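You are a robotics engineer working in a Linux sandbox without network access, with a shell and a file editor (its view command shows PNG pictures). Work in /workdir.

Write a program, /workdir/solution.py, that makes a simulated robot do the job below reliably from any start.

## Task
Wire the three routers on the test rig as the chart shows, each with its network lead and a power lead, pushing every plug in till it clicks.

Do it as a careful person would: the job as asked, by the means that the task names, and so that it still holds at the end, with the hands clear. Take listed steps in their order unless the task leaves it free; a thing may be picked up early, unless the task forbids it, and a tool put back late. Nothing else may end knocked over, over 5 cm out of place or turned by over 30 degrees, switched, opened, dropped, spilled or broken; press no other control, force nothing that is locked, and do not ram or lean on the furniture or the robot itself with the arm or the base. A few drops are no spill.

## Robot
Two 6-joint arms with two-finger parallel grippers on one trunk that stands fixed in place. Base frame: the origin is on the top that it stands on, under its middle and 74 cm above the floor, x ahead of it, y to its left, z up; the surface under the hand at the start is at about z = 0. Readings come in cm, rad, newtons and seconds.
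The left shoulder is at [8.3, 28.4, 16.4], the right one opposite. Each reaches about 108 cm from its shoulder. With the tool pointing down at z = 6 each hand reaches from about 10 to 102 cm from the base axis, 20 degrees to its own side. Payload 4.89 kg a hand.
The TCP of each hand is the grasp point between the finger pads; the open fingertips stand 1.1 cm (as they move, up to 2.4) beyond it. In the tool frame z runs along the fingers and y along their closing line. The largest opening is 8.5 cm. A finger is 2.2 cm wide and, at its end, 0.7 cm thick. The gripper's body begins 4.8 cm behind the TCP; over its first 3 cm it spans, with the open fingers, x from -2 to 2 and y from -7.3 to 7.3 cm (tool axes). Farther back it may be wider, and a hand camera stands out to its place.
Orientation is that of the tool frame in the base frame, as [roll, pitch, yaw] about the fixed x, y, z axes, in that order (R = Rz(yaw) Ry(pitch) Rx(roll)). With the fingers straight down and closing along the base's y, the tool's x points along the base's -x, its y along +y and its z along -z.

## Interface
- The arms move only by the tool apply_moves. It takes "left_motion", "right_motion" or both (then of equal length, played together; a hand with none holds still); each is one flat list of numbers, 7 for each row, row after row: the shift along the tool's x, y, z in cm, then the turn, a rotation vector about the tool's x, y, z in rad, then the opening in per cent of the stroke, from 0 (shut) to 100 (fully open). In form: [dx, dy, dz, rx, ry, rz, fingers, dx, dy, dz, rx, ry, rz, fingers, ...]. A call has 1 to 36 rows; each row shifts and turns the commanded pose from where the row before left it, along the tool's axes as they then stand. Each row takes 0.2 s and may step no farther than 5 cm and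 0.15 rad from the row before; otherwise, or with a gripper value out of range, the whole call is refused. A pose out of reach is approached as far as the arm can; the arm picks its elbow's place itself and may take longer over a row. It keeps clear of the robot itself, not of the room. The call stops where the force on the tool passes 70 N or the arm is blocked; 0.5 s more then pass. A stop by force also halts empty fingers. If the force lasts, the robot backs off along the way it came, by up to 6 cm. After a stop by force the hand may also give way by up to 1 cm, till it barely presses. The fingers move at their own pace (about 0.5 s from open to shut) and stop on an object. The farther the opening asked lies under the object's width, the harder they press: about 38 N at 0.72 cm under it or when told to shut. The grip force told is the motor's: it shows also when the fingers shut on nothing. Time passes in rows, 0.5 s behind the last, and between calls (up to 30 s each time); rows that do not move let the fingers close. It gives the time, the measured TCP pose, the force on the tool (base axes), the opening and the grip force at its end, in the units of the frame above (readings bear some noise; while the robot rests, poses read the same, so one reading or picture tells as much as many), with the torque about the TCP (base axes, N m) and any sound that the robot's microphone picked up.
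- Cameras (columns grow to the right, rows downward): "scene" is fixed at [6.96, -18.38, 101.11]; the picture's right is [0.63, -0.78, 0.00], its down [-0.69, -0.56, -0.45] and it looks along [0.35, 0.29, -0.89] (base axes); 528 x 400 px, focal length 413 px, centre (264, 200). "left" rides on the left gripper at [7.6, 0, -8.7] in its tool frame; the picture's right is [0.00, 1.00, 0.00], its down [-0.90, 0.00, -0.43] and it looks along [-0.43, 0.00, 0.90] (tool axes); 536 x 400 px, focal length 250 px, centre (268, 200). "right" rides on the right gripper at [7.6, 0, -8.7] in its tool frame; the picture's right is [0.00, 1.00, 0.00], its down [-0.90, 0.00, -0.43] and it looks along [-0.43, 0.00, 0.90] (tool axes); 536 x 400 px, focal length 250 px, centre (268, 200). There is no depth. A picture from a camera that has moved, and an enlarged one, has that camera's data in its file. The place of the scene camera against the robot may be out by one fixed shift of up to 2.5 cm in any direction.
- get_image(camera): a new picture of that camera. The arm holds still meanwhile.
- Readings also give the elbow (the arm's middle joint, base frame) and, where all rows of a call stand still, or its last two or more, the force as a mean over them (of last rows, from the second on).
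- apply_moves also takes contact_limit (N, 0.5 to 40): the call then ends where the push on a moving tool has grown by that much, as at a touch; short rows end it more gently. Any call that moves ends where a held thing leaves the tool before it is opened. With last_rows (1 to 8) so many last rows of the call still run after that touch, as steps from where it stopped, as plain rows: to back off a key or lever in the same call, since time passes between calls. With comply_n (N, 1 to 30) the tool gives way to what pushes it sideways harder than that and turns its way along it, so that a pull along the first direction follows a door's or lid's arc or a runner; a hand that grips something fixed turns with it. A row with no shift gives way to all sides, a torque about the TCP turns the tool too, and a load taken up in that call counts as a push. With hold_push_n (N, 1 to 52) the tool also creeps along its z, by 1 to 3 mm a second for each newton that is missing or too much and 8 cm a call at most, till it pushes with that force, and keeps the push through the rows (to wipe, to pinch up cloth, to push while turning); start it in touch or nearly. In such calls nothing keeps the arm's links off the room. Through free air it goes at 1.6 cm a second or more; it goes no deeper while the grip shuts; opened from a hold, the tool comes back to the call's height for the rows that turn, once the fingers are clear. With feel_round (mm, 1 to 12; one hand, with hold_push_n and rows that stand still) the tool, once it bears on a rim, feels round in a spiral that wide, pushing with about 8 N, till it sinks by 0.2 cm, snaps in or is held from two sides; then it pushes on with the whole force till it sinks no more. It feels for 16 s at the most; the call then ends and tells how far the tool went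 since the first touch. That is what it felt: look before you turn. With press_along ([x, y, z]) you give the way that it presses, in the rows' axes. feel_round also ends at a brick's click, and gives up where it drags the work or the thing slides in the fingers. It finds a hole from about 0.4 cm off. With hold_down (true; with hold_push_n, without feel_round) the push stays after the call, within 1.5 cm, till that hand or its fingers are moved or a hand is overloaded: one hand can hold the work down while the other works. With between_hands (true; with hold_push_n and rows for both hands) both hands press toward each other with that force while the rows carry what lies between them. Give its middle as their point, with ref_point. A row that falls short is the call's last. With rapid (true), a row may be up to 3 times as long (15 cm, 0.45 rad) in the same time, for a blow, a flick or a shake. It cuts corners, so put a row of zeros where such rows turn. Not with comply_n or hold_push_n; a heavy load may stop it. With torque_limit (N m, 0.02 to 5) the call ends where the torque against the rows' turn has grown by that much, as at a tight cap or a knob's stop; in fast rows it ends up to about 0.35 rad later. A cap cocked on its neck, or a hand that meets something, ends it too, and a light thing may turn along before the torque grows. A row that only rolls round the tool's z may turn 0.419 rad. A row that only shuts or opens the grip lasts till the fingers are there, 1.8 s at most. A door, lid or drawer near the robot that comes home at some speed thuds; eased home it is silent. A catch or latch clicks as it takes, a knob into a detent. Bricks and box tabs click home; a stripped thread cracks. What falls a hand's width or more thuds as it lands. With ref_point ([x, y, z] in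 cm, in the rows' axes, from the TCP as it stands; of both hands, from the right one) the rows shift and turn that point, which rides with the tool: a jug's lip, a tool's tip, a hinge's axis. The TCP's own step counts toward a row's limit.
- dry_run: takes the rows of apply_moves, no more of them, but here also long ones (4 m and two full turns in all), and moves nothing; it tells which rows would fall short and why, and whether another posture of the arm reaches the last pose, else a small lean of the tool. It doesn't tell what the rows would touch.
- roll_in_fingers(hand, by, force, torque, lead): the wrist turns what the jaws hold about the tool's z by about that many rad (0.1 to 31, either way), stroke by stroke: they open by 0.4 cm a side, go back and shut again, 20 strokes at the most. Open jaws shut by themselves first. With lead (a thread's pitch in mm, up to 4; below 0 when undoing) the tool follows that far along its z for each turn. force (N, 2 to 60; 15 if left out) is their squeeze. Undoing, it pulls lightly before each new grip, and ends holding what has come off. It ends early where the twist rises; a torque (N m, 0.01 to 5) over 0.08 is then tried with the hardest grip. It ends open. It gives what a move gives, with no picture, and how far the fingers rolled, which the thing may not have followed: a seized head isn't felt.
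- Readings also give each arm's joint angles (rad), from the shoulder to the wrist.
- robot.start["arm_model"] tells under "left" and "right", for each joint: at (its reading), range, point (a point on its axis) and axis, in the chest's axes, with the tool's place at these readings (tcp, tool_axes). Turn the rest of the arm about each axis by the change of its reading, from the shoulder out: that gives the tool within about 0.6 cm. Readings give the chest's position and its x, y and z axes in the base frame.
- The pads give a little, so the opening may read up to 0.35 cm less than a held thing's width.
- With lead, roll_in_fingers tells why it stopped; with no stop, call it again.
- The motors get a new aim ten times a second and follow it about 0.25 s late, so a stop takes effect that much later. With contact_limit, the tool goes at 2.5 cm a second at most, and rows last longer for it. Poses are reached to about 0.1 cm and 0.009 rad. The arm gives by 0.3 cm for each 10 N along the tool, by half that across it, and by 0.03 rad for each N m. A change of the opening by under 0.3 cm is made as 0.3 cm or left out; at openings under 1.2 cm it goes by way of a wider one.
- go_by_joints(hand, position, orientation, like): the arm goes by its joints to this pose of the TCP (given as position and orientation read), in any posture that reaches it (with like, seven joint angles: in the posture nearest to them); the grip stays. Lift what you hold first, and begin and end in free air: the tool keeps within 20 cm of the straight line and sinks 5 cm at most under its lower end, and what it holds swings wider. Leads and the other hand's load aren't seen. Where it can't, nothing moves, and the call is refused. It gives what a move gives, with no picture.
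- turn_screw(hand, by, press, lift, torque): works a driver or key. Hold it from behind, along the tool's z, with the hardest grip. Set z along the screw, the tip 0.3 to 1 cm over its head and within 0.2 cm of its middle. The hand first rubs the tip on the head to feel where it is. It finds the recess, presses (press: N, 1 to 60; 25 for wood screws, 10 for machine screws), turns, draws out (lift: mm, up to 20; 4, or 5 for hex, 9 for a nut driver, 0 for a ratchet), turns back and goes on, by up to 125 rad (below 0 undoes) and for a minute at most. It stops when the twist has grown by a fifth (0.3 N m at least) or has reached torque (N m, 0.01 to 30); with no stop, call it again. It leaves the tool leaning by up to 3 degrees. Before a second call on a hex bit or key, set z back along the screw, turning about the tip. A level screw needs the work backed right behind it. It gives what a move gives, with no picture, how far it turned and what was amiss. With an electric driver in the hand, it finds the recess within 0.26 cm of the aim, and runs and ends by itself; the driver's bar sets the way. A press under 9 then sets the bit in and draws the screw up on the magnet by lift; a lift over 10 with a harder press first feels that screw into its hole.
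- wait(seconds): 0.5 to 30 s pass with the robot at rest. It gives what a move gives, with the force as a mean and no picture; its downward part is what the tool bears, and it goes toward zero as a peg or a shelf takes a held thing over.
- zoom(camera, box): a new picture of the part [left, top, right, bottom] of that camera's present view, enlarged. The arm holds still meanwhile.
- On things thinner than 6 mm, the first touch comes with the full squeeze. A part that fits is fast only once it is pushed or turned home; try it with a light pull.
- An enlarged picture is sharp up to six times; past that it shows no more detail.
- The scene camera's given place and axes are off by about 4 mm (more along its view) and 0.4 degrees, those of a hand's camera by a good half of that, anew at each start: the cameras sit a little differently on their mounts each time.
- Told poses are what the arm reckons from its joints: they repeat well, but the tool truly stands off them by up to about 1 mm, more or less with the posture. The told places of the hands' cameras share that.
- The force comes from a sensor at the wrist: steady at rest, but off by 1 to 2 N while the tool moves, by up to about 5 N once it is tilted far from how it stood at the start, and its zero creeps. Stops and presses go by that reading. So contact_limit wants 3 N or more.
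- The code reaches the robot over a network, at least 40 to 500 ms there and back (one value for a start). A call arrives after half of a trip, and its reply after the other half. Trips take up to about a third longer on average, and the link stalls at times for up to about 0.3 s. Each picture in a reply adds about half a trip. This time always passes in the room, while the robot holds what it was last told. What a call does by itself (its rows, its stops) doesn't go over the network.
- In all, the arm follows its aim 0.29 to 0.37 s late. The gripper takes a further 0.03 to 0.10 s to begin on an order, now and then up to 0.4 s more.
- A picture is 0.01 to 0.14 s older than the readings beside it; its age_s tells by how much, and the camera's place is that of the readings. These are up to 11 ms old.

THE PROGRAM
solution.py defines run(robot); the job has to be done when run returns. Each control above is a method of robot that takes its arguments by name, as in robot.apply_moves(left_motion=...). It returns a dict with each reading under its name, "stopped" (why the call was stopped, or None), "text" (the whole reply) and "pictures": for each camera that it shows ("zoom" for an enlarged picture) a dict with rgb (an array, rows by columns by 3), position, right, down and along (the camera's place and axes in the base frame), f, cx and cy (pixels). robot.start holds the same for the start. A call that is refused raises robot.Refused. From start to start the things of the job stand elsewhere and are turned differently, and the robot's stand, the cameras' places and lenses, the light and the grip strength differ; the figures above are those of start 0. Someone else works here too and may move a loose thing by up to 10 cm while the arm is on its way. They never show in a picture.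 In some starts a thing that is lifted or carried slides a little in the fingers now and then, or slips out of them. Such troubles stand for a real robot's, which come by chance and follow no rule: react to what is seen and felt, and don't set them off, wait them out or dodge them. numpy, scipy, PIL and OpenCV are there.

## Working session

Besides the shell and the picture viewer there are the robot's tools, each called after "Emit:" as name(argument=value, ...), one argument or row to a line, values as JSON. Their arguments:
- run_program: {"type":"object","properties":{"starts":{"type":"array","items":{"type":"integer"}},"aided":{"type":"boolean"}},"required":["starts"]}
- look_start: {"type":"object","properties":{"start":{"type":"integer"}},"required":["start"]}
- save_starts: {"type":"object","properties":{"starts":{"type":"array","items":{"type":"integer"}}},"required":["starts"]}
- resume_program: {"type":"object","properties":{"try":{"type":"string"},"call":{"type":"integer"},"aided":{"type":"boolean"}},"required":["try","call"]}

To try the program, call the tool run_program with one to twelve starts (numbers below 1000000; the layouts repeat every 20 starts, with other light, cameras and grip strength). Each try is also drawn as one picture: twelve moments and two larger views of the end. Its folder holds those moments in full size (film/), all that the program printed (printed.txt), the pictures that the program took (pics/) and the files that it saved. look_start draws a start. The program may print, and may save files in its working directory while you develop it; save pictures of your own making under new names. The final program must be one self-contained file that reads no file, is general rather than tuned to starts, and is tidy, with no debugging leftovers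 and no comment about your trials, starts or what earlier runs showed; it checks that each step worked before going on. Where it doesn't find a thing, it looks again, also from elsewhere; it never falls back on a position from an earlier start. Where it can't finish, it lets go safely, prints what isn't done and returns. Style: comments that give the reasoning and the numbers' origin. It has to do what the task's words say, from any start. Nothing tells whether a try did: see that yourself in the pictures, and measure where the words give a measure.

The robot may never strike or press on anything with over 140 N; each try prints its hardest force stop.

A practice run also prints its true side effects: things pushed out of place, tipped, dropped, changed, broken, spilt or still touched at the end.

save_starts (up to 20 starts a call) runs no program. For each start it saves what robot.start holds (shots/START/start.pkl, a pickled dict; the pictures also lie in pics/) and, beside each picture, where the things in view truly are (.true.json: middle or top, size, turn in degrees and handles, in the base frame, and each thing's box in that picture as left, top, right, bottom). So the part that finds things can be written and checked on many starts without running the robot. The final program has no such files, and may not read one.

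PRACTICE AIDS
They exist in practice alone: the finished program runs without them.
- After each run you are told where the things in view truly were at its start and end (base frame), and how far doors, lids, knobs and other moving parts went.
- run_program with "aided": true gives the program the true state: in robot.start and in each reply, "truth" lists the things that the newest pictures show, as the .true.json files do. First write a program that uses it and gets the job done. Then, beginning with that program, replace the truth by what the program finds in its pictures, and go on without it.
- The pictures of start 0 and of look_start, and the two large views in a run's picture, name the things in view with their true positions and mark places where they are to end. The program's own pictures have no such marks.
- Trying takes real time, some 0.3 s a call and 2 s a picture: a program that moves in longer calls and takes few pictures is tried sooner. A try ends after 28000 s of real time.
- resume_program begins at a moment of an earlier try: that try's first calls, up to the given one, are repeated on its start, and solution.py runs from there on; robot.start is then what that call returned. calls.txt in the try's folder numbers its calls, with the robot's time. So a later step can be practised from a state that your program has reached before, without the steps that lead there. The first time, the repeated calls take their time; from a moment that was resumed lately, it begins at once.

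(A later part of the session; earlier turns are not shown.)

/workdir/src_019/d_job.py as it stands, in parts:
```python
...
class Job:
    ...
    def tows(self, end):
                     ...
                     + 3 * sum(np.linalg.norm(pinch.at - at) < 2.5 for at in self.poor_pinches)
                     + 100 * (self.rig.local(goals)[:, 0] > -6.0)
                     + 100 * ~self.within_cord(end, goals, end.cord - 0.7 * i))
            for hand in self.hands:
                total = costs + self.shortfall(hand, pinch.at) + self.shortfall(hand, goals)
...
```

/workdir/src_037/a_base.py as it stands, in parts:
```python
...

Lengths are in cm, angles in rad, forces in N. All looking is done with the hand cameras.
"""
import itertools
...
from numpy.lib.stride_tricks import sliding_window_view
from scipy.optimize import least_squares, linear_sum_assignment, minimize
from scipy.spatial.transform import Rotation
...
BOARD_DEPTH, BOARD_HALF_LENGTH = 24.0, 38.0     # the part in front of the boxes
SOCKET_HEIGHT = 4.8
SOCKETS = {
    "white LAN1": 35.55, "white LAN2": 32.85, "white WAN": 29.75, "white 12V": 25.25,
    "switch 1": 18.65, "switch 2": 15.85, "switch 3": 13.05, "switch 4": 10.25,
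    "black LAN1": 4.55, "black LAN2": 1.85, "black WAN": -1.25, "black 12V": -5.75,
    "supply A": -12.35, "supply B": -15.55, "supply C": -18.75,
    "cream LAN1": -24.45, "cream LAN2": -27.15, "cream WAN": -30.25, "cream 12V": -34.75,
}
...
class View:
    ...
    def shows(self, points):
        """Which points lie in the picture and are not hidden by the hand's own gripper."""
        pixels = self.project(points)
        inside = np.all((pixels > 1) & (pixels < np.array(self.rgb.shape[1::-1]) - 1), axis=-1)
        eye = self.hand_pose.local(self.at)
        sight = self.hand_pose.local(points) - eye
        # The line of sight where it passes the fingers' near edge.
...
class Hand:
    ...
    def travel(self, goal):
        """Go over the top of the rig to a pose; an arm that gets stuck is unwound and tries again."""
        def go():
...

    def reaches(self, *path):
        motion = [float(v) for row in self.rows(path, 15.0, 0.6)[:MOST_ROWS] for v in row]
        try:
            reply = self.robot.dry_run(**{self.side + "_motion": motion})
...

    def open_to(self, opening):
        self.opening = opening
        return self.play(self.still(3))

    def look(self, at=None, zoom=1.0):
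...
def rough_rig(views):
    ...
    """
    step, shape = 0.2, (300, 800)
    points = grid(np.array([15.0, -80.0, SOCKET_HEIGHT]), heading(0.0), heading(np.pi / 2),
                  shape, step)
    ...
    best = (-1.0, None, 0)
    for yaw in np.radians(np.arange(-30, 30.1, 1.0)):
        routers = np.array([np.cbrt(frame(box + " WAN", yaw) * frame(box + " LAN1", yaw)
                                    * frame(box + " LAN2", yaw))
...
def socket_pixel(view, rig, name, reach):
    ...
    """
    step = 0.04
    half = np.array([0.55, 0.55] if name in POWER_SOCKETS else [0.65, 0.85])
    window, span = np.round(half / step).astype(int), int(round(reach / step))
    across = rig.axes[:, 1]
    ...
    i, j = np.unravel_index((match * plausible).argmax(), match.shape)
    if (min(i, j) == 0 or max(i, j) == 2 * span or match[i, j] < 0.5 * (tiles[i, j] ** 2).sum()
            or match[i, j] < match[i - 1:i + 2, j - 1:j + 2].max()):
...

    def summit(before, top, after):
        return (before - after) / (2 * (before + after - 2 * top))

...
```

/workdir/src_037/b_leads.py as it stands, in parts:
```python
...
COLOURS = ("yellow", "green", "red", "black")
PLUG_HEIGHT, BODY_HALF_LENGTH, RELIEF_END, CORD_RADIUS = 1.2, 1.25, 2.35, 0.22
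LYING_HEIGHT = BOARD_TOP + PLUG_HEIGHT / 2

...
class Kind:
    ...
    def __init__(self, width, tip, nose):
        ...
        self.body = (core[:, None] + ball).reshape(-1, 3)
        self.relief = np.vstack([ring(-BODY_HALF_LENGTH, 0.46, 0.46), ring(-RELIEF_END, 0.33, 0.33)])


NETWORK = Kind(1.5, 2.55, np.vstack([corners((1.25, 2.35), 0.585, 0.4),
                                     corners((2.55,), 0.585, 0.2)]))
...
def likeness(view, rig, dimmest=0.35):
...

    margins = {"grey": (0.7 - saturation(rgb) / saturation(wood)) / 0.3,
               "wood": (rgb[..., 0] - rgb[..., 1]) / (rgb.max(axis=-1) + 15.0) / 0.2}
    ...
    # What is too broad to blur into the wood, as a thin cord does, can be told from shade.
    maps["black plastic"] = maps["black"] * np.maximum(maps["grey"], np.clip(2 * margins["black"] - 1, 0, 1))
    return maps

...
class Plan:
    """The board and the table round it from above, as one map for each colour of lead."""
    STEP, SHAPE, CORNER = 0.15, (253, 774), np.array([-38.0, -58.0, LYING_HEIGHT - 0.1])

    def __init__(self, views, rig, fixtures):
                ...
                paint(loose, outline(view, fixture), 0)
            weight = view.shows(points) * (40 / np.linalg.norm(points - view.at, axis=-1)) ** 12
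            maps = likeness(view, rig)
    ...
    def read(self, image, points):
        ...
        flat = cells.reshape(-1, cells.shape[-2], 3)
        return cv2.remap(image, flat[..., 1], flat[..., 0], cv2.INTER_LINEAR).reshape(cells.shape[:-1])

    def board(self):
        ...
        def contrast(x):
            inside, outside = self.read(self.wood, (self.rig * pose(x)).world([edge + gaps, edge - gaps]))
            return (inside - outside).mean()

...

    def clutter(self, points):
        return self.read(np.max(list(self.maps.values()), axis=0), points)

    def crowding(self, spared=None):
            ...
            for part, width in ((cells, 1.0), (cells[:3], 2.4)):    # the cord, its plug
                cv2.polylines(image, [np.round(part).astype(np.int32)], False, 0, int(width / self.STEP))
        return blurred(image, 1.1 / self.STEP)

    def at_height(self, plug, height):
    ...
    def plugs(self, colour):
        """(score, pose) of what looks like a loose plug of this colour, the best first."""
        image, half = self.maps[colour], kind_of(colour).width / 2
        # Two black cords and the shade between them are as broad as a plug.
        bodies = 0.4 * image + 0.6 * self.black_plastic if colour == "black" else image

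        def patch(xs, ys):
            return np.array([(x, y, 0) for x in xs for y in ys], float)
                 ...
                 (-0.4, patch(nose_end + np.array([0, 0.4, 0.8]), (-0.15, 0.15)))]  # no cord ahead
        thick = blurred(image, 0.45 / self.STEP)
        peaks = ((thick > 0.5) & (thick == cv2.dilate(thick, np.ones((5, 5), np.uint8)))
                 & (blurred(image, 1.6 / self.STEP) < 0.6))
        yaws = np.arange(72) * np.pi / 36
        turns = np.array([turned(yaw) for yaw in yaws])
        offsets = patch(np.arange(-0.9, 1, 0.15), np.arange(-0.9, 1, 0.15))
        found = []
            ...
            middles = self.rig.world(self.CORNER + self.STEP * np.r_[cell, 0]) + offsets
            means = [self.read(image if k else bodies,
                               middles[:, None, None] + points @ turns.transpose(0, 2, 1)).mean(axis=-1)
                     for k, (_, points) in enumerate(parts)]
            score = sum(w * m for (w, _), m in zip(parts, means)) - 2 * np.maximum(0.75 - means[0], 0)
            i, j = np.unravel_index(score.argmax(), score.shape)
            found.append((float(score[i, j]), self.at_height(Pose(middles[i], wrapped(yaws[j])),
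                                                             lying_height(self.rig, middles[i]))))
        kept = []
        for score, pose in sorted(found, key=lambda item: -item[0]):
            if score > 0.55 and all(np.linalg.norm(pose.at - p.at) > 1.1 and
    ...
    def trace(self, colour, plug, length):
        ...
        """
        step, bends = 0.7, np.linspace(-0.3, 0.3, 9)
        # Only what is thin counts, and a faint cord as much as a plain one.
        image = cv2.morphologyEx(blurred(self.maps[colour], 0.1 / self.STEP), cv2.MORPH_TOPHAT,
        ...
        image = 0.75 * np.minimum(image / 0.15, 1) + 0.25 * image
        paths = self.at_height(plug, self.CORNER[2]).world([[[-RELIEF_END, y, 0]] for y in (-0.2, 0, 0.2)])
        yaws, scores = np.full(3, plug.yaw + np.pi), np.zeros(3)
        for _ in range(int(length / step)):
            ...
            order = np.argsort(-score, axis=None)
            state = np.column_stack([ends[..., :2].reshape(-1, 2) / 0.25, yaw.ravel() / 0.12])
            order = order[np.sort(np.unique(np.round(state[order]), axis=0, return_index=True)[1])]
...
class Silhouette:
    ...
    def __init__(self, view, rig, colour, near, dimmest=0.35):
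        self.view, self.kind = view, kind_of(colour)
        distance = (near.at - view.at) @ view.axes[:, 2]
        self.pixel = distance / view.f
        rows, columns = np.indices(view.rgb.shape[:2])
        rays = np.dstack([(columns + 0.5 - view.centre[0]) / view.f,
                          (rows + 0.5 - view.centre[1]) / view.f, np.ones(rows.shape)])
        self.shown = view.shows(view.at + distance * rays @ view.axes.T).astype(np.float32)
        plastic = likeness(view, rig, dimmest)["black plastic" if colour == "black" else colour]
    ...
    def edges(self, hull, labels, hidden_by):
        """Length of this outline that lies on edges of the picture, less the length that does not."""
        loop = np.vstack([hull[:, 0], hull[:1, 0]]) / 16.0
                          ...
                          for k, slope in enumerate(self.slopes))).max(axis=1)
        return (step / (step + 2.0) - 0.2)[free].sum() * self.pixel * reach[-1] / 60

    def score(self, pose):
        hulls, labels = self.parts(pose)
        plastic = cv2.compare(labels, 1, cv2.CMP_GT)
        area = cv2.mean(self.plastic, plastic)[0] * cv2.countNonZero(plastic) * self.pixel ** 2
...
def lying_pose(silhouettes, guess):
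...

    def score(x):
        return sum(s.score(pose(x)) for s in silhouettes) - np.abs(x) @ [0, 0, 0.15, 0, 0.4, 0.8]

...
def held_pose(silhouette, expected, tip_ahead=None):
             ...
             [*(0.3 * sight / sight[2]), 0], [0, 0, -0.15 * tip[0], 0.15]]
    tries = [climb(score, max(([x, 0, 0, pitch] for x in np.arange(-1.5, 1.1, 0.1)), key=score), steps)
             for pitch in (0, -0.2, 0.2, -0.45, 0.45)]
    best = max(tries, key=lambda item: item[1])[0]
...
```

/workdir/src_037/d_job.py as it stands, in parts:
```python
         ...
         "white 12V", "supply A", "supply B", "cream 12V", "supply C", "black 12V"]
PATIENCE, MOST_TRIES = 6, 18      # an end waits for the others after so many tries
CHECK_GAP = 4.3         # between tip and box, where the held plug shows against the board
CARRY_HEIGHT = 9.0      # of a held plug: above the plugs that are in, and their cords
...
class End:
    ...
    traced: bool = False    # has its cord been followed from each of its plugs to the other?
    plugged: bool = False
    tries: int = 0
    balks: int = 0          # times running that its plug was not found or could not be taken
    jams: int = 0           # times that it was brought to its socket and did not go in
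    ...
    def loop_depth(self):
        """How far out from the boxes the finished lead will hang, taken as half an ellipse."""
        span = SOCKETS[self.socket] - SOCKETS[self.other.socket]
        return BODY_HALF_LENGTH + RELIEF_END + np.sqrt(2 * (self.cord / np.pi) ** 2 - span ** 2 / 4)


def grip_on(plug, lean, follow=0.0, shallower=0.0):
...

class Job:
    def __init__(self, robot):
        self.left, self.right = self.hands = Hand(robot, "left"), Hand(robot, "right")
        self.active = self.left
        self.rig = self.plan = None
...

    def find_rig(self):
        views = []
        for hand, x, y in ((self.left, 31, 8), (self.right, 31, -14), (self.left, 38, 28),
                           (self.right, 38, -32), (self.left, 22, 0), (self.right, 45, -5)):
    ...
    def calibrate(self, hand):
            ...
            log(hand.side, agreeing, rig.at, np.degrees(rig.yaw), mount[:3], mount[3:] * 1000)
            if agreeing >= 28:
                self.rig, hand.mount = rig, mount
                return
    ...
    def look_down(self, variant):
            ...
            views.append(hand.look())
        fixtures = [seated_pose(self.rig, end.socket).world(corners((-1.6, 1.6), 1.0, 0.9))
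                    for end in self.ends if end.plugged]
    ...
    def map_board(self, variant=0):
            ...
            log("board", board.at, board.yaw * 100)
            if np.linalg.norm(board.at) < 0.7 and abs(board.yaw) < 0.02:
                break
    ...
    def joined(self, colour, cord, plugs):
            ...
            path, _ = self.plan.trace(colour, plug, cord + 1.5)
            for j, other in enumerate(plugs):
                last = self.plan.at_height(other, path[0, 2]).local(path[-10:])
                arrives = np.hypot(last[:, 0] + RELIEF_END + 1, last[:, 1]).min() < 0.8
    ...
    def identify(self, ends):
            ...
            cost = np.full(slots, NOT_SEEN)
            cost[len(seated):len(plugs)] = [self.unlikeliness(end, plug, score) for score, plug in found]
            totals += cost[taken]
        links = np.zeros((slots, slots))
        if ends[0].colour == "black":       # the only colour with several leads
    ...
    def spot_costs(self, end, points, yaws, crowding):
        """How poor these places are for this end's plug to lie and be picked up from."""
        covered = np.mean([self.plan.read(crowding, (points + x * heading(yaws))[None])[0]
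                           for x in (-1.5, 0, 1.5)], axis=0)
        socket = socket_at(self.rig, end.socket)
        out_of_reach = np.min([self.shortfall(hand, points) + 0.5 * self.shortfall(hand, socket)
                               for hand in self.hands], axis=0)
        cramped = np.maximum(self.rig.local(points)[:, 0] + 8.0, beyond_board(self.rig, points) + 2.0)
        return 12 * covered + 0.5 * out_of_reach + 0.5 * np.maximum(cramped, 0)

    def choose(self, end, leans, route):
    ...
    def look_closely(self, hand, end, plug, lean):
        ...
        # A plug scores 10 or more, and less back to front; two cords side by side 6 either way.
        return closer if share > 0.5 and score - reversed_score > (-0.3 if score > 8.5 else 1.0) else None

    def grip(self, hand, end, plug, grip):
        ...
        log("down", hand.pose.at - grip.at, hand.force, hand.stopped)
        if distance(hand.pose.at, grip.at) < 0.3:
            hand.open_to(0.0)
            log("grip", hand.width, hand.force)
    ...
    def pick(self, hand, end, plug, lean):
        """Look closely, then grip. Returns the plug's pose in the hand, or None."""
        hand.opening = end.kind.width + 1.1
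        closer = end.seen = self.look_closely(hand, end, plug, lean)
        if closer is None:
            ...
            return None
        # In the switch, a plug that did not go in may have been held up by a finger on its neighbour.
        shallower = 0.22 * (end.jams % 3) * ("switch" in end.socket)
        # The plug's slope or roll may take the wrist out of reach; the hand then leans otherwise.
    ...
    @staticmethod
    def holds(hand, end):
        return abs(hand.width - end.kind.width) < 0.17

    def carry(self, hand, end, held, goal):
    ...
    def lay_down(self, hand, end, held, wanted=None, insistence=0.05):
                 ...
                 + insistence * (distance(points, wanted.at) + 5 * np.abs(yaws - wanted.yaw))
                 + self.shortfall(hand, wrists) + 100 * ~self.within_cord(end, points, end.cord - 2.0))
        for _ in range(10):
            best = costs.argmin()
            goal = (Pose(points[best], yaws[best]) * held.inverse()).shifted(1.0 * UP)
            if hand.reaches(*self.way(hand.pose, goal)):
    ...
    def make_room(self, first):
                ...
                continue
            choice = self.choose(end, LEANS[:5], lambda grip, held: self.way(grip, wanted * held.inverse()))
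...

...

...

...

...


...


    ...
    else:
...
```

```bash
cd /workdir && cat > patch1.py <<'E'
import re
def patch(path, pairs):
    s = open(path).read()
    for old, new in pairs:
        assert s.count(old) == 1, (path, s.count(old), old)
        s = s.replace(old, new)
    open(path, 'w').write(s)

patch('src/a_base.py', [
('''Lengths are in cm, angles in rad, forces in N. All looking is done with the hand cameras.
"""''',
'''1. Find the rig by its coloured socket frames, and calibrate both hand cameras on its sockets.
2. Before every move of a plug, map the board from above and find the loose plugs and cords.
3. Look at the plug closely, grip it, measure how it sits in the fingers, find its socket, and
   push till the click is heard. A plug that is out of reach or in the way is moved first.
4. At the end, look at every plug again and follow the black cords from socket to socket.

Lengths are in cm, angles in rad, forces in N. All looking is done with the hand cameras.
"""'''),
('from scipy.optimize import least_squares, linear_sum_assignment, minimize', 'from scipy.optimize import least_squares'),
('''SOCKET_HEIGHT = 4.8
SOCKETS = {
''', '''SOCKET_HEIGHT = 4.8
SOCKETS = {     # y of each socket's middle; the routers are named by their colours
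'''),
('''        """Which points lie in the picture and are not hidden by the hand's own gripper."""
''', '''        """Which points lie in the picture and are not hidden by the hand's own gripper.

        A finger widens upward from its tip, and 6 cm above that the gripper's body is in the way.
        """
'''),
('''        """Go over the top of the rig to a pose; an arm that gets stuck is unwound and tries again."""''',
 '''        """Go over the top of the rig to a pose; a stuck arm is unwound and tries again."""'''),
('''    def reaches(self, *path):
''', '''    def reaches(self, *path):
        """Could the hand follow this path? A dry run takes longer rows than a real one."""
'''),
('''    def open_to(self, opening):
        self.opening = opening
        return self.play(self.still(3))
''', '''    def open_to(self, opening):
        self.opening = opening
        return self.play(self.still(3))     # the fingers take up to 0.5 s
'''),
('''    step, shape = 0.2, (300, 800)
''', '''    step, shape = 0.2, (300, 800)       # 60 by 160 cm: the table as far as the arms work on it
'''),
('''    for yaw in np.radians(np.arange(-30, 30.1, 1.0)):
''', '''    for yaw in np.radians(np.arange(-30, 30.1, 1.0)):   # its sockets face the robot
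'''),
('''    step = 0.04
    half = np.array([0.55, 0.55] if name in POWER_SOCKETS else [0.65, 0.85])
''', '''    step = 0.04     # finer than a pixel; half: half the height and width of the socket's frame
    half = np.array([0.55, 0.55] if name in POWER_SOCKETS else [0.65, 0.85])
'''),
('''    if (min(i, j) == 0 or max(i, j) == 2 * span or match''', '''    # Only a true peak counts, inside the search and at least half as good as a perfect match.
    if (min(i, j) == 0 or max(i, j) == 2 * span or match'''),
('''    def summit(before, top, after):
''', '''    def summit(before, top, after):     # of the parabola through three values
'''),
])

patch('src/b_leads.py', [
('''PLUG_HEIGHT, BODY_HALF_LENGTH, RELIEF_END, CORD_RADIUS = 1.2, 1.25, 2.35, 0.22
''', '''# Measured on the leads. A plug is a nose, a body and a strain relief, from which the cord leaves.
PLUG_HEIGHT, BODY_HALF_LENGTH, RELIEF_END = 1.2, 1.25, 2.35
'''),
('''        self.relief = np.vstack([ring(-BODY_HALF_LENGTH, 0.46, 0.46), ring(-RELIEF_END, 0.33, 0.33)])
''', '''        self.relief = np.vstack([ring(-BODY_HALF_LENGTH, 0.46, 0.46),
                                 ring(-RELIEF_END, 0.33, 0.33)])
'''),
('''NETWORK = Kind(1.5, 2.55,''', '''# A network plug has a flat nose with a chamfer, a power plug a round barrel.
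NETWORK = Kind(1.5, 2.55,'''),
('''    margins = {"grey":''', '''    # A margin is zero halfway between a thing's look and the wood's, and 0.5 where it is plain.
    margins = {"grey":'''),
('''    maps["black plastic"] = maps["black"] * np.maximum(maps["grey"], np.clip(2 * margins["black"] - 1, 0, 1))
''', '''    deep_black = np.clip(2 * margins["black"] - 1, 0, 1)
    maps["black plastic"] = maps["black"] * np.maximum(maps["grey"], deep_black)
'''),
('''    STEP, SHAPE, CORNER = 0.15,''', '''    # Cells of a third of a cord's thickness, out to 14 cm before the board and 20 beside it.
    STEP, SHAPE, CORNER = 0.15,'''),
('''            weight = view.shows(points) * (40''', '''            # The steep power gives each place to the nearest camera, with a soft seam.
            weight = view.shows(points) * (40'''),
('''        return cv2.remap(image, flat[..., 1], flat[..., 0], cv2.INTER_LINEAR).reshape(cells.shape[:-1])
''', '''        values = cv2.remap(image, flat[..., 1], flat[..., 0], cv2.INTER_LINEAR)
        return values.reshape(cells.shape[:-1])
'''),
('''            inside, outside = self.read(self.wood, (self.rig * pose(x)).world([edge + gaps, edge - gaps]))
''', '''            points = (self.rig * pose(x)).world([edge + gaps, edge - gaps])
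            inside, outside = self.read(self.wood, points)
'''),
('''    def clutter(self, points):
''', '''    def clutter(self, points):
        """How plainly any lead shows at these points."""
'''),
('''                cv2.polylines(image, [np.round(part).astype(np.int32)], False, 0, int(width / self.STEP))
        return blurred(image, 1.1 / self.STEP)
''', '''                line = np.round(part).astype(np.int32)
                cv2.polylines(image, [line], False, 0, int(width / self.STEP))
        return blurred(image, FINGER_HALF_WIDTH / self.STEP)
'''),
('''        """(score, pose) of what looks like a loose plug of this colour, the best first."""
''', '''        """(score, pose) of what looks like a loose plug of this colour, the best first.

        A plug's shape is tried in every turn: colour counts for it where the plug and its cord
        would be, and against it round about. The weights make a perfect match 1.4.
        """
'''),
('''        thick = blurred(image, 0.45 / self.STEP)
''', '''        # Worth trying is what is thicker than a cord, but no broad patch.
        thick = blurred(image, 0.45 / self.STEP)
'''),
('''            means = [self.read(image if k else bodies,
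                               middles[:, None, None] + points @ turns.transpose(0, 2, 1)).mean(axis=-1)
                     for k, (_, points) in enumerate(parts)]
            score = sum(w * m for (w, _), m in zip(parts, means)) - 2 * np.maximum(0.75 - means[0], 0)
''', '''            means = [self.read(image if k else bodies,
                               middles[:, None, None] + points @ turns).mean(axis=-1)
                     for k, (_, points) in enumerate(parts)]
            score = (sum(weight * mean for (weight, _), mean in zip(parts, means))
                     - 2 * np.maximum(0.75 - means[0], 0))      # a body has to be well filled
'''),
('''        turns = np.array([turned(yaw) for yaw in yaws])
''', '''        turns = np.array([turned(yaw).T for yaw in yaws])
'''),
('''        kept = []
''', '''        kept = []       # of finds that overlap, only the best
'''),
('''        step, bends = 0.7, np.linspace(-0.3, 0.3, 9)
''', '''        step, bends = 0.7, np.linspace(-0.3, 0.3, 9)    # down to a bend of 2.3 cm radius
'''),
('''        paths = self.at_height(plug, self.CORNER[2]).world([[[-RELIEF_END, y, 0]] for y in (-0.2, 0, 0.2)])
''', '''        starts = [[[-RELIEF_END, y, 0]] for y in (-0.2, 0, 0.2)]
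        paths = self.at_height(plug, self.CORNER[2]).world(starts)
'''),
('''            state = np.column_stack(''', '''            # Of paths that end in the same place and direction, only the best goes on.
            state = np.column_stack('''),
('''        distance = (near.at - view.at) @ view.axes[:, 2]
        self.pixel = distance / view.f
''', '''        depth = (near.at - view.at) @ view.axes[:, 2]
        self.pixel = depth / view.f
'''),
('''view.shows(view.at + distance * rays''', '''view.shows(view.at + depth * rays'''),
('''        """Length of this outline that lies on edges of the picture, less the length that does not."""''',
 '''        """The length of this outline that lies on edges of the picture, less the rest."""'''),
('''        return (step / (step + 2.0) - 0.2)[free]''', '''        # A step counts from 0.5 on, which is above the grain, and a strong one little more.
        return (step / (step + 2.0) - 0.2)[free]'''),
('''    def score(self, pose):
        hulls''', '''    def score(self, pose):
        """Colour finds the plug, the edges place it finely."""
        hulls'''),
('''    def score(x):
        return sum(s.score(pose(x))''', '''    def score(x):       # height, slope and roll have to earn their place
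        return sum(s.score(pose(x))'''),
('''    tries = [climb(score, max(([x, 0, 0, pitch] for x in np.arange(-1.5, 1.1, 0.1)), key=score), steps)
''', '''    slides = np.arange(-1.5, 1.1, 0.1)      # as far as it can slide and still be held
    tries = [climb(score, max(([x, 0, 0, pitch] for x in slides), key=score), steps)
'''),
])

patch('src/d_job.py', [
('''PATIENCE, MOST_TRIES = 6, 18      # an end waits for the others after so many tries
''', '''PATIENCE, MOST_TRIES = 6, 18    # after so many tries an end waits for the others, or is given up
'''),
('''    plugged: bool = False
    tries''', '''    plugged: bool = False
    unsure: bool = False    # has it clicked, but not been seen to be home since?
    tries'''),
('''        span = SOCKETS[self.socket] - SOCKETS[self.other.socket]
        return BODY_HALF_LENGTH + RELIEF_END + np.sqrt(2 * (self.cord / np.pi) ** 2 - span ** 2 / 4)
''', '''        span = SOCKETS[self.socket] - SOCKETS[self.other.socket]
        bulge = np.sqrt(2 * (self.cord / np.pi) ** 2 - span ** 2 / 4)
        return BODY_HALF_LENGTH + RELIEF_END + bulge
'''),
('''class Job:
    def __init__''', '''class Job:
    """What is known of the rig and the leads, and the steps that wire them."""

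    def __init__'''),
('''    def find_rig(self):
        views''', '''    def find_rig(self):
        """Look ahead from one place after another, till the routers' sockets show."""
        views'''),
('''            if agreeing >= 28:
''', '''            if agreeing >= 28:      # more than half of the 50 or so that the six pictures show
'''),
('''        fixtures = [seated_pose(self.rig, end.socket).world(''', '''        # Seated plugs and the arms' round bases could be taken for loose plugs.
        fixtures = [seated_pose(self.rig, end.socket).world('''),
('''            if np.linalg.norm(board.at) < 0.7 and''', '''            # The board's edges place it to 0.3 cm and 0.01 rad; the sockets did better.
            if np.linalg.norm(board.at) < 0.7 and'''),
('''            for j, other in enumerate(plugs):
                last''', '''            for j, other in enumerate(plugs):   # the path's end has to enter it from behind
                last'''),
('''            cost[len(seated):len(plugs)] = [self.unlikeliness(end, plug, score) for score, plug in found]
''', '''            cost[len(seated):len(plugs)] = [self.unlikeliness(end, plug, score)
                                            for score, plug in found]
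'''),
('''        """How poor these places are for this end's plug to lie and be picked up from."""
''', '''        """How poor these places are for this end's plug to lie and be picked up from.

        A cord across it counts as much as 4 cm of lacking reach, or of nearness to box or edge.
        """
'''),
('''        cramped = np.maximum(self.rig.local(points)[:, 0] + 8.0, beyond_board(self.rig, points) + 2.0)
''', '''        cramped = np.maximum(self.rig.local(points)[:, 0] + 8.0,
                             beyond_board(self.rig, points) + 2.0)
'''),
('''        return closer if share > 0.5 and score - reversed_score > (-0.3 if score > 8.5 else 1.0) else None
''', '''        lead_needed = -0.3 if score > 8.5 else 1.0
        return closer if share > 0.5 and score - reversed_score > lead_needed else None
'''),
('''        if distance(hand.pose.at, grip.at) < 0.3:
''', '''        if distance(hand.pose.at, grip.at) < 0.3:       # a cord under a finger stops it 0.4 short
'''),
('''        hand.opening = end.kind.width + 1.1
''', '''        hand.opening = end.kind.width + 1.1     # any wider would catch the next lead's cord
'''),
('''        # In the switch, a plug that did not go in may have been held up by a finger on its neighbour.
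''', '''        # In the switch, a finger that meets the next plug may be what held this one up.
'''),
('''    def holds(hand, end):
''', '''    def holds(hand, end):
        """Is it the plug's body between the fingers? Nose, relief and cord are 0.3 thinner."""
'''),
('''                 + self.shortfall(hand, wrists) + 100 * ~self.within_cord(end, points, end.cord - 2.0))
        for _ in range(10):
''', '''                 + self.shortfall(hand, wrists)
                 + 100 * ~self.within_cord(end, points, end.cord - 2.0))
        for _ in range(10):     # the best place that the arm does reach
'''),
('''            choice = self.choose(end, LEANS[:5], lambda grip, held: self.way(grip, wanted * held.inverse()))
''', '''            choice = self.choose(end, LEANS[:5],
                                 lambda grip, held: self.way(grip, wanted * held.inverse()))
'''),
('''        """Ways to tow a plug to a better place, the best first: hand, pinch and where to pull to."""
''', '''        """Ways to tow a plug to a better place, the best first: hand, pinch and where to pull.

        Best is a short, straight pull from a plain piece of cord near the plug, with room for
        the fingers. A cost of 100 rules out pulls off the board or beyond the cord's length.
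        """
'''),
('''        turns, pulls = (a.ravel() for a in np.meshgrid(np.arange(-1.2, 1.3, 0.3), np.arange(5, 22, 2)))
''', '''        turns, pulls = map(np.ravel, np.meshgrid(np.arange(-1.2, 1.3, 0.3), np.arange(5, 22, 2)))
'''),
('''                     + 100 * ((self.rig.local(goals)[:, 0] > -6.0) | (beyond_board(self.rig, goals) > 0))
''', '''                     + 100 * (self.rig.local(goals)[:, 0] > -6.0)
                     + 100 * (beyond_board(self.rig, goals) > 0)
'''),
('''        hand.opening = 1.9
        if hand.travel(down.raised(11.5)) and hand.move(down.shifted(0.7 * UP), contact_limit=TOUCH):
''', '''        hand.opening = 1.9      # the map places a cord to about 0.5 cm
        if (hand.travel(down.raised(11.5))
                and hand.move(down.shifted(0.7 * UP), contact_limit=TOUCH)):
'''),
('''    def measure_held(self, hand, end, held, tip_ahead):
''', '''    def measure_held(self, hand, end, held, tip_ahead):
        """The plug's pose in the hand as it is now; it may have slid since it was gripped."""
'''),
('''        return edge[:, 0].max() < -0.05 and seated.pitch < 0.42
''', '''        return edge[:, 0].max() < -0.05 and seated.pitch < 0.42     # the camera clears the board
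'''),
('''        tilts = [0.04, -0.08, 0.12, -0.16, 0.08]
''', '''        tilts = [0.04, -0.08, 0.12, -0.16, 0.08]    # steps: ever wider both ways, then back
'''),
('''            if (hand.snapped or not self.holds''', '''            # A nose is at most 1.3 long, and one that has not entered at 13 N is on the box.
            if (hand.snapped or not self.holds'''),
('''            for gap in (1.1, 0.5):
''', '''            for gap in (1.1, 0.5):      # in two steps, the second of which corrects the first
'''),
('''            hand.move(self.before_socket(end, held, BODY_HALF_LENGTH - end.kind.tip), shift=0.1,
''', '''            # Sliding in takes a few newtons; 11 means the catch, or the box beside the socket.
            hand.move(self.before_socket(end, held, BODY_HALF_LENGTH - end.kind.tip), shift=0.1,
'''),
('''            if touched < -0.05:     # the tip met the box early, so it stands out farther than it looked
''', '''            if touched < -0.05:     # it met the box early, so it stands out farther than it looked
'''),
('''                hand.move(hand.pose.shifted((low - hand.pose.at[2]) * UP), shift=0.3, contact_limit=TOUCH)
''', '''                hand.move(hand.pose.shifted((low - hand.pose.at[2]) * UP), shift=0.3,
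                          contact_limit=TOUCH)
'''),
])

s = open('src/d_job.py').read()
a, b = s.index('    def grip_seated(self'), s.index('    def crossed_plugs(self')
s = s[:a] + '''    def draw_out(self, hand, end, plug):
        """Pull a plug out of this end's socket. Returns its pose in the hand, or None."""
        hand.opening = end.kind.width + 0.5
        grip = grip_on(plug, 0.0)
        held = self.grip(hand, end, plug, grip) if hand.travel(grip.raised(12.0)) else None
        if held:
            hand.move(self.before_socket(end, held, CHECK_GAP), shift=0.3)
            end.plugged = False
        return held

    def inspect(self, end):
        """See that a plug is still home, as a later lead may have tugged at it.

        One that stands out is plugged in anew, since only the click proves it home.
        """
        seated = seated_pose(self.rig, end.socket)
        hand = self.hand_for(seated)
        hand.opening = STROKE
        for aside in (0.0, -5.0 * hand.sign):       # a cord may hide it from straight ahead
            at = np.array([-4.0, SOCKETS[end.socket] + aside, 14.0])
            hand.travel(self.rig * Pose(at, 0.0, -0.2))
            view = hand.look(seated.at, 3.0)
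            silhouette = Silhouette(view, self.rig, end.colour, seated, dimmest=0.8)
            plug = max((seated.shifted(-out * self.rig.axes[:, 0])
                        for out in np.arange(-0.3, 1.3, 0.05)), key=silhouette.score)
            log("inspect", end.socket, seated.local(plug.at)[0], silhouette.score(plug), silhouette.score(seated), silhouette.share(plug))
            end.unsure = silhouette.share(plug) < 0.5
            if not end.unsure:
                break
            if socket_pixel(view, self.rig, end.socket, 0.4) is not None:   # it has come out
                end.plugged, end.stirred, end.other.stirred = False, True, True
                end.seen = seated.shifted(-3.0 * (self.rig.axes[:, 0] + UP))
                break
        if not end.unsure and seated.local(plug.at)[0] < -0.3:      # the last 0.4 cm is the click
            held = self.draw_out(hand, end, plug)
            end.unsure = held is None
            if held:
                self.insert(hand, end, held)

    def inspect_all(self):
        self.tugged = False
        self.map_board()
        for end in sorted(self.ends, key=lambda end: SOCKETS[end.socket]):
            if end.plugged:
                self.inspect(end)

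''' + s[b:]
open('src/d_job.py', 'w').write(s)

patch('src/d_job.py', [
('''        links = self.joined("black", ends[0].cord, [seated_pose(self.rig, end.socket) for end in ends])
''', '''        plugs = [seated_pose(self.rig, end.socket) for end in ends]
        links = self.joined("black", ends[0].cord, plugs)
'''),
('''        held = self.grip_seated(hand, end, seated)
        if held:
            hand.move(self.before_socket(end, held, CHECK_GAP), shift=0.3)
            end.plugged = False
            self.lay_down''', '''        held = self.draw_out(hand, end, seated)
        if held:
            self.lay_down'''),
('''        """The black leads look alike, so their cords are followed once more; a fault has to
        show from two viewpoints before any plug is pulled."""
''', '''        """The black leads look alike, so their cords are followed once more.

        A fault has to show from two viewpoints before any plug is pulled.
        """
'''),
('''    def wire(self):
''', '''    def wire(self):
        """Go by ORDER, but let an end that will not go in wait till the others have had a turn."""
'''),
('''            hand.park()


def log''', '''            hand.park()

    def report(self):
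        faults = {"Not plugged in": [end for end in self.ends if not end.plugged],
                  "Not seen to be home": [end for end in self.ends if end.plugged and end.unsure],
                  "In each other's sockets": self.crossed}
        for fault, ends in faults.items():
            if ends:
                print(f"{fault}: {', '.join(end.socket for end in ends)}")
        if not any(faults.values()):
            print("All twelve plugs are home.")


def log'''),
('''    loose = [end.socket for end in job.ends if not end.plugged]
    if loose:
        print("Not plugged in:", ", ".join(loose))
    elif job.crossed:
        print("In each other's sockets:", ", ".join(end.socket for end in job.crossed))
    else:
        print("All twelve plugs are home.")
''', '''    job.report()
'''),
])
E
python patch1.py && grep -n 'CORD_RADIUS' src/[a-y]*.py; sh build.sh && grep -v '^\s*log(' solution.py | awk 'length>100{print NR": "length": "$0}'; cat runs/037_*/log.txt | grep '^board' | tr -d '[]' | awk '{d=sqrt($2*$2+$3*$3); if(d>m)m=d; y=$5<0?-$5:$5; if(y>my)my=y} END{print "board max",m,my}'; grep -h '^left\|^right' runs/037_start200/log.txt
```

```text
826: 101: CLICK, HARDEST = 17.0, 20.0     # a straight plug clicks by the first; the rig slides past the second
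1057: 102:         return [clear, up, Pose(at, (up.yaw + over.yaw) / 2, (up.pitch + over.pitch) / 2), over, goal]
1251: 101:             crosses = any((SOCKETS[leg.socket] - y) * (SOCKETS[leg.socket] - SOCKETS[end.socket]) < 0
1329: 101:             half_turns = np.pi * np.round(pinch.yaw / np.pi)    # a cord is the same either way round
board max 0.294109 0.75
right 50 [44.98 5.83 0.00] 0.08 [-0.08 -0.08 0.35] [-0.11 -1.56 -0.74]
left 48 [44.98 5.82 0.00] 0.04 [-0.01 -0.07 0.25] [-2.37 -2.96 0.84]
```

```bash
cd /workdir && cat > patch2.py <<'E'
exec(open('patch1.py').read().split("patch('src/a_base.py'")[0])
patch('src/d_job.py', [
('# a cord under a finger stops it 0.4 short', '# any higher, the pads would get too little'),
('''Nose, relief and cord are 0.3 thinner."""''', '''Its other parts are 0.3 or more thinner."""'''),
('# any wider would catch the next lead\'s cord', '# more play would catch on other leads'),
('     # the camera clears the board', '     # a steeper grip is taken anew'),
('''CLICK, HARDEST = 17.0, 20.0     # a straight plug clicks by the first; the rig slides past the second
''', '''CLICK = 17.0            # a straight plug has clicked by this push
HARDEST = 20.0          # a harder push would slide the rig
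'''),
('''        return [clear, up, Pose(at, (up.yaw + over.yaw) / 2, (up.pitch + over.pitch) / 2), over, goal]
''', '''        corner = Pose(at, (up.yaw + over.yaw) / 2, (up.pitch + over.pitch) / 2)
        return [clear, up, corner, over, goal]
'''),
('''            crosses = any((SOCKETS[leg.socket] - y) * (SOCKETS[leg.socket] - SOCKETS[end.socket]) < 0
                          for leg in (first, first.other))
''', '''            low, high = sorted((y, SOCKETS[end.socket]))
            crosses = any(low < SOCKETS[leg.socket] < high for leg in (first, first.other))
'''),
('# a cord is the same either way round', '# a cord has no front or back'),
])
E
python patch2.py && sh build.sh && grep -v '^\s*log(' solution.py | awk 'length>100{print NR": "length": "$0}'
cat > tail_reseat.py <<'E'


def run(robot):
    job = resumed(robot, 200, (44.98, 5.82, 0.05), [[-0.01, -0.07, 0.25, -2.37, -2.96, 0.84], [-0.08, -0.08, 0.35, -0.11, -1.56, -0.74]], ORDER)
    for end in job.ends:
        end.tries = 1
    ends = {e.socket: e for e in job.ends}
    for name, out in (("switch 2", 0.85), ("supply B", 0.75), ("cream WAN", 0.9), ("white 12V", 0.8)):
        end = ends[name]
        seated = seated_pose(job.rig, name)
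        hand = job.hand_for(seated)
        hand.opening = end.kind.width + 0.5
        grip = grip_on(seated, 0.0)
        hand.travel(grip.raised(12.0))
        held = job.grip(hand, end, seated, grip)
        if held:
            hand.move(hand.pose.shifted(-out * job.rig.axes[:, 0]), shift=0.1)
            log("PULLED", name, job.depth(hand, end, held), hand.force)
            job.release(hand, end)
    job.inspect_all()
    job.wire()
    job.inspect_all()
    job.withdraw()
    job.report()
E
cat resume_head.py tail_reseat.py >> solution.py; python -m py_compile solution.py
```

```text
(no output)
```

Emit:
save_starts(
  starts=[200],
)

```text
shots/200: start.pkl, pics/000_scene.true.json, pics/000_right.true.json, pics/000_left.true.json
```

Emit:
resume_program(
  try="037_start200",
  call=479,
)

```text
start 200: the program ran to its end; ended at 1854 s after 449 calls; force stops 0; side effects: none; picture: runs/039_start200/film.png
truly, at the start (base frame, cm): yellow network lead middle [38.4, 18.8, 1.7]; yellow network plug middle [38.4, 36.0, 2.0], turned 0.0 degrees; yellow network plug middle [38.4, 1.5, 2.0], turned -180.0 degrees; green network lead middle [35.2, -1.3, 1.7]; green network plug middle [35.2, 17.5, 2.0], turned 0.0 degrees; green network plug middle [35.2, -20.0, 2.0], turned -180.0 degrees; red network lead middle [32.0, 5.7, 1.7]; red network plug middle [32.0, 35.5, 2.0], turned 0.0 degrees; red network plug middle [32.0, -24.0, 2.0], turned -180.0 degrees; black power lead middle [28.7, 10.8, 1.6]; black power plug middle [28.8, 36.8, 2.0], turned 0.0 degrees; black power plug middle [28.8, -15.3, 2.0], turned 180.0 degrees; black power lead middle [25.5, 0.7, 1.6]; black power plug middle [25.6, 26.8, 2.0],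 turned 0.0 degrees; black power plug middle [25.6, -25.3, 2.0], turned 180.0 degrees; black power lead middle [22.6, 7.8, 1.6]
truly, at the end (base frame, cm): yellow network lead middle [34.8, 30.4, 3.2]; yellow network plug middle [43.8, 35.6, 4.8], turned -93.0 degrees; yellow network plug middle [43.8, 24.5, 4.8], turned -90.0 degrees; green network lead middle [34.6, 13.0, 3.1]; green network plug middle [43.8, 21.7, 4.8], turned -90.0 degrees; green network plug middle [43.8, 4.6, 4.8], turned -90.0 degrees; red network lead middle [33.0, -3.0, 2.8]; red network plug middle [43.7, 18.7, 4.8], turned -87.0 degrees; red network plug middle [43.8, -24.4, 4.8], turned -91.0 degrees; black power lead middle [35.1, -0.6, 3.4]; black power plug middle [43.6, -9.7, 4.8], turned -90.0 degrees; black power plug middle [43.7, -6.5, 4.8], turned -91.0 degrees; black power lead middle [36.7, 11.3, 4.1]; black power plug middle [43.6, 0.1, 4.8], turned -90.0 degrees; black power plug middle [43.6, 31.0, 4.8], turned -89.0 degrees; black power lead middle [36.0, -13.0, 3.7]
All twelve plugs are home.
```

```bash
cd /workdir && ls runs | tail -3; grep -v '^  push\|^chosen\|^down\|raw held\|^socket\|^entry' runs/039_start200/log.txt | cut -c1-190
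```

```text
037_start215
037_start218
039_start200
grip 1.48 [-1.50 -0.70 2.60]
PULLED switch 2 0.52 [3.40 -0.50 2.20]
grip 1.20 [-0.50 1.40 0.40]
PULLED supply B 0.16 [-1.90 1.60 0.80]
grip 1.52 [-1.00 1.40 0.50]
PULLED cream WAN 0.44 [-1.90 -0.40 0.50]
grip 1.20 [-0.50 -0.90 0.30]
PULLED white 12V 0.13 [-0.60 -1.00 -0.90]
board [0.00 0.19 0.00] 0.50
inspect cream 12V 0.15 5.24 5.19 0.90
inspect cream WAN -1.15 -1.07 -1.88 0.30
inspect supply C 0.20 5.31 5.00 0.96
inspect supply B -0.70 -1.56 -1.98 0.16
inspect supply A 0.20 5.18 4.69 0.95
inspect black 12V 0.00 5.02 5.02 0.92
inspect black WAN 0.00 6.31 6.31 0.98
inspect switch 3 -0.10 3.85 3.72 0.93
inspect switch 2 -0.80 6.96 2.72 0.98
grip 1.52 [-1.30 0.50 2.20]
PLUGGED switch 2 1.27 [-1.70 -0.40 -3.50]
inspect switch 1 -0.10 3.54 3.33 0.91
inspect white 12V -0.70 1.19 -0.89 0.55
grip 0.00 [-0.40 -0.10 -0.60]
inspect white WAN 0.00 4.68 4.68 0.92
board [0.00 0.19 0.00] 0.50
survey cream WAN 1 0 {'cream WAN': (-3.1, -30.8, -25), 'supply B': (-2.5, -16.6, 15)}
close cream WAN right 0.00 [41.93 -25.00 2.00] -0.44 -> [42.72 -25.45 1.96] -0.45 0.00 roll 0.00 score 14.45 8.26 1.00
board [0.09 0.38 0.00] 0.50
survey cream WAN 2 2 {'cream WAN': (-2.2, -31.2, -25), 'supply B': (-2.0, -16.4, 15)}
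TOW cream WAN left [-7.27 -28.50 3.80] -0.61 -> [-13.03 -24.51 3.80] -0.61
  pinch [-0.03 -0.01 0.04] 0.36 [-1.00 -0.40 -0.50]
  towed [-0.02 -0.00 0.57] 0.36 [-1.10 -0.50 -0.90] None
board [0.00 0.09 0.00] 0.25
survey cream WAN 3 0 {'cream WAN': (-8.2, -27.7, -30), 'supply B': (-2.3, -16.6, 15)}
close cream WAN right 0.00 [36.84 -21.87 2.00] -0.52 -> [36.80 -21.84 1.88] -0.51 0.00 roll 0.00 score 14.61 8.32 1.00
grip 1.48 [-0.20 -0.30 0.80]
PLUGGED cream WAN 1.31 [-0.80 0.20 -3.00]
board [0.09 0.09 0.00] 0.00
survey supply B 1 0 {'supply B': (-1.1, -16.9, 40)}
close supply B right 0.00 [43.81 -11.10 2.00] 0.70 -> [44.09 -10.93 1.99] 0.71 0.00 roll 0.00 score 8.22 6.52 0.89
board [0.19 0.38 0.00] 0.50
survey supply B 2 2 {'supply B': (-1.3, -17.0, 40)}
TOW supply B left [-9.24 -18.84 3.80] -0.05 -> [-18.22 -18.37 3.80] -0.05
  pinch [0.09 0.02 0.02] 0.16 [-0.70 -0.50 -0.70]
  towed [8.97 -0.47 2.46] 0.16 [-0.50 -0.20 -1.00] stopped in row 2 (left hand): the force on the tool changed by as much as was asked; the commanded pose now lies on the row's line, as far 
board [0.00 0.19 0.00] 0.50
inspect cream 12V 0.25 5.29 4.85 0.91
inspect cream WAN 0.00 5.70 5.70 0.97
inspect supply C -0.10 4.85 4.28 0.94
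inspect supply A 0.25 4.49 3.60 0.93
inspect black 12V 0.05 4.80 4.63 0.92
inspect black WAN 0.05 5.81 5.71 0.97
inspect switch 3 -0.05 3.99 3.90 0.93
inspect switch 2 0.00 5.77 5.77 0.98
inspect switch 1 -0.05 4.78 4.70 0.94
inspect white 12V -1.25 1.24 -0.68 0.68
grip 0.00 [-1.00 -0.10 0.20]
inspect white WAN 0.10 3.64 3.43 0.89
board [0.00 0.19 0.00] 0.50
survey supply B 3 0 {'supply B': (-1.3, -17.1, 40)}
close supply B right 0.00 [43.66 -11.25 2.00] 0.70 -> [44.10 -10.88 1.90] 0.70 0.00 roll 0.00 score 7.40 6.12 0.89
board [-0.09 0.00 0.00] 0.25
survey supply B 4 2 {'supply B': (-3.2, 25.1, 10)}
TOW supply B left [-7.47 23.93 3.80] 0.47 -> [-11.92 21.65 3.80] 0.47
  pinch [-0.00 0.01 0.07] 0.20 [-1.00 -0.30 0.00]
  towed [-0.02 -0.06 0.57] 0.20 [-0.70 0.00 0.00] None
board [0.00 0.19 0.00] 0.50
survey supply B 5 0 {'supply B': (-7.0, 24.2, 5)}
close supply B left 0.00 [37.94 29.98 2.00] 0.09 -> [37.92 30.03 2.09] 0.09 0.00 roll 0.00 score 11.72 8.28 0.89
grip 1.20 [-0.90 -0.30 0.00]
PLUGGED supply B 0.93 [-1.30 0.40 -0.90]
board [0.09 0.19 0.00] 0.50
inspect cream 12V 0.20 4.54 4.32 0.88
inspect cream WAN -0.05 5.97 5.82 0.97
inspect supply C -0.15 4.73 4.23 0.95
inspect supply B 0.20 4.57 4.34 0.98
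inspect supply A 0.20 5.27 4.53 0.95
inspect black 12V 0.05 5.01 4.91 0.91
inspect black WAN 0.10 6.33 6.25 0.98
inspect switch 3 -0.05 3.66 3.49 0.92
inspect switch 2 0.00 5.55 5.55 0.97
inspect switch 1 -0.05 6.02 5.96 0.98
inspect white 12V -0.65 -2.73 -3.18 0.00
inspect white WAN 0.05 4.65 4.56 0.92
board [0.00 0.19 0.00] 0.50
survey white 12V 1 0 {'white 12V': (-18.3, -7.2, 45)}
close white 12V left 0.00 [26.61 -1.37 2.00] 0.79 -> [26.08 -1.70 1.30] 0.79 0.16 roll 0.00 score 5.65 5.51 0.60
board [0.09 0.28 0.00] 0.25
survey white 12V 2 1 {'white 12V': (-1.7, -17.6, 35)}
close white 12V left 0.00 [43.23 -11.82 2.00] 0.61 -> [44.04 -11.07 2.21] 0.66 0.00 roll -0.10 score 5.66 5.02 0.88
board [0.00 0.19 0.00] 0.50
survey white 12V 3 1 {'white 12V': (-17.4, -6.6, 35)}
close white 12V left 0.00 [27.51 -0.78 2.00] 0.61 -> [26.57 -1.25 1.29] 0.72 0.10 roll 0.00 score 5.78 4.06 0.55
board [-0.09 0.00 0.00] 0.25
survey white 12V 4 3 {'white 12V': None}
TOW white 12V left [-7.37 -21.42 3.80] 0.40 -> [-11.97 -23.38 3.80] 0.40
  pinch [-0.02 0.07 0.01] 0.20 [-0.50 -0.70 -0.40]
  towed [0.04 -0.02 0.57] 0.20 [-0.90 0.00 0.20] None
board [0.00 0.09 0.00] 0.25
survey white 12V 5 0 {'white 12V': (-4.4, -20.3, 25)}
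close white 12V left 0.00 [40.54 -14.52 2.00] 0.44 -> [40.42 -14.55 1.96] 0.42 0.00 roll 0.00 score 9.01 5.65 0.89
grip 1.20 [-1.30 1.10 5.60]
PLUGGED white 12V 0.97 [-0.90 -0.70 -4.00]
board [0.00 0.09 0.00] 0.25
inspect cream 12V 0.00 5.51 5.51 0.93
inspect cream WAN -0.15 6.43 5.83 0.98
inspect supply C -0.25 3.89 3.64 0.91
inspect supply B 0.15 4.85 4.51 0.97
inspect supply A 0.15 5.28 5.14 0.96
inspect black 12V 0.00 5.10 5.10 0.93
inspect black WAN 0.05 6.36 6.35 0.99
inspect switch 3 -0.10 3.69 3.43 0.92
inspect switch 2 -0.05 5.90 5.88 0.99
inspect switch 1 -0.10 6.17 5.68 0.98
inspect white 12V 0.20 4.59 4.34 0.93
inspect white WAN 0.00 4.06 4.06 0.91
WIRING None
board [0.00 0.09 0.00] 0.25
inspect cream 12V -0.05 5.29 5.28 0.93
inspect cream WAN -0.10 6.38 5.95 0.98
inspect supply C 0.05 3.25 3.18 0.92
inspect supply B 0.10 4.83 4.58 0.97
inspect supply A 0.15 5.62 5.27 0.96
inspect black 12V -0.05 5.02 5.02 0.92
inspect black WAN 0.05 6.21 6.19 0.97
inspect switch 3 -0.10 4.11 3.88 0.93
inspect switch 2 -0.05 5.67 5.60 0.98
inspect switch 1 -0.10 6.12 5.77 0.98
inspect white 12V 0.20 4.59 4.37 0.93
inspect white WAN 0.00 3.94 3.94 0.91
```

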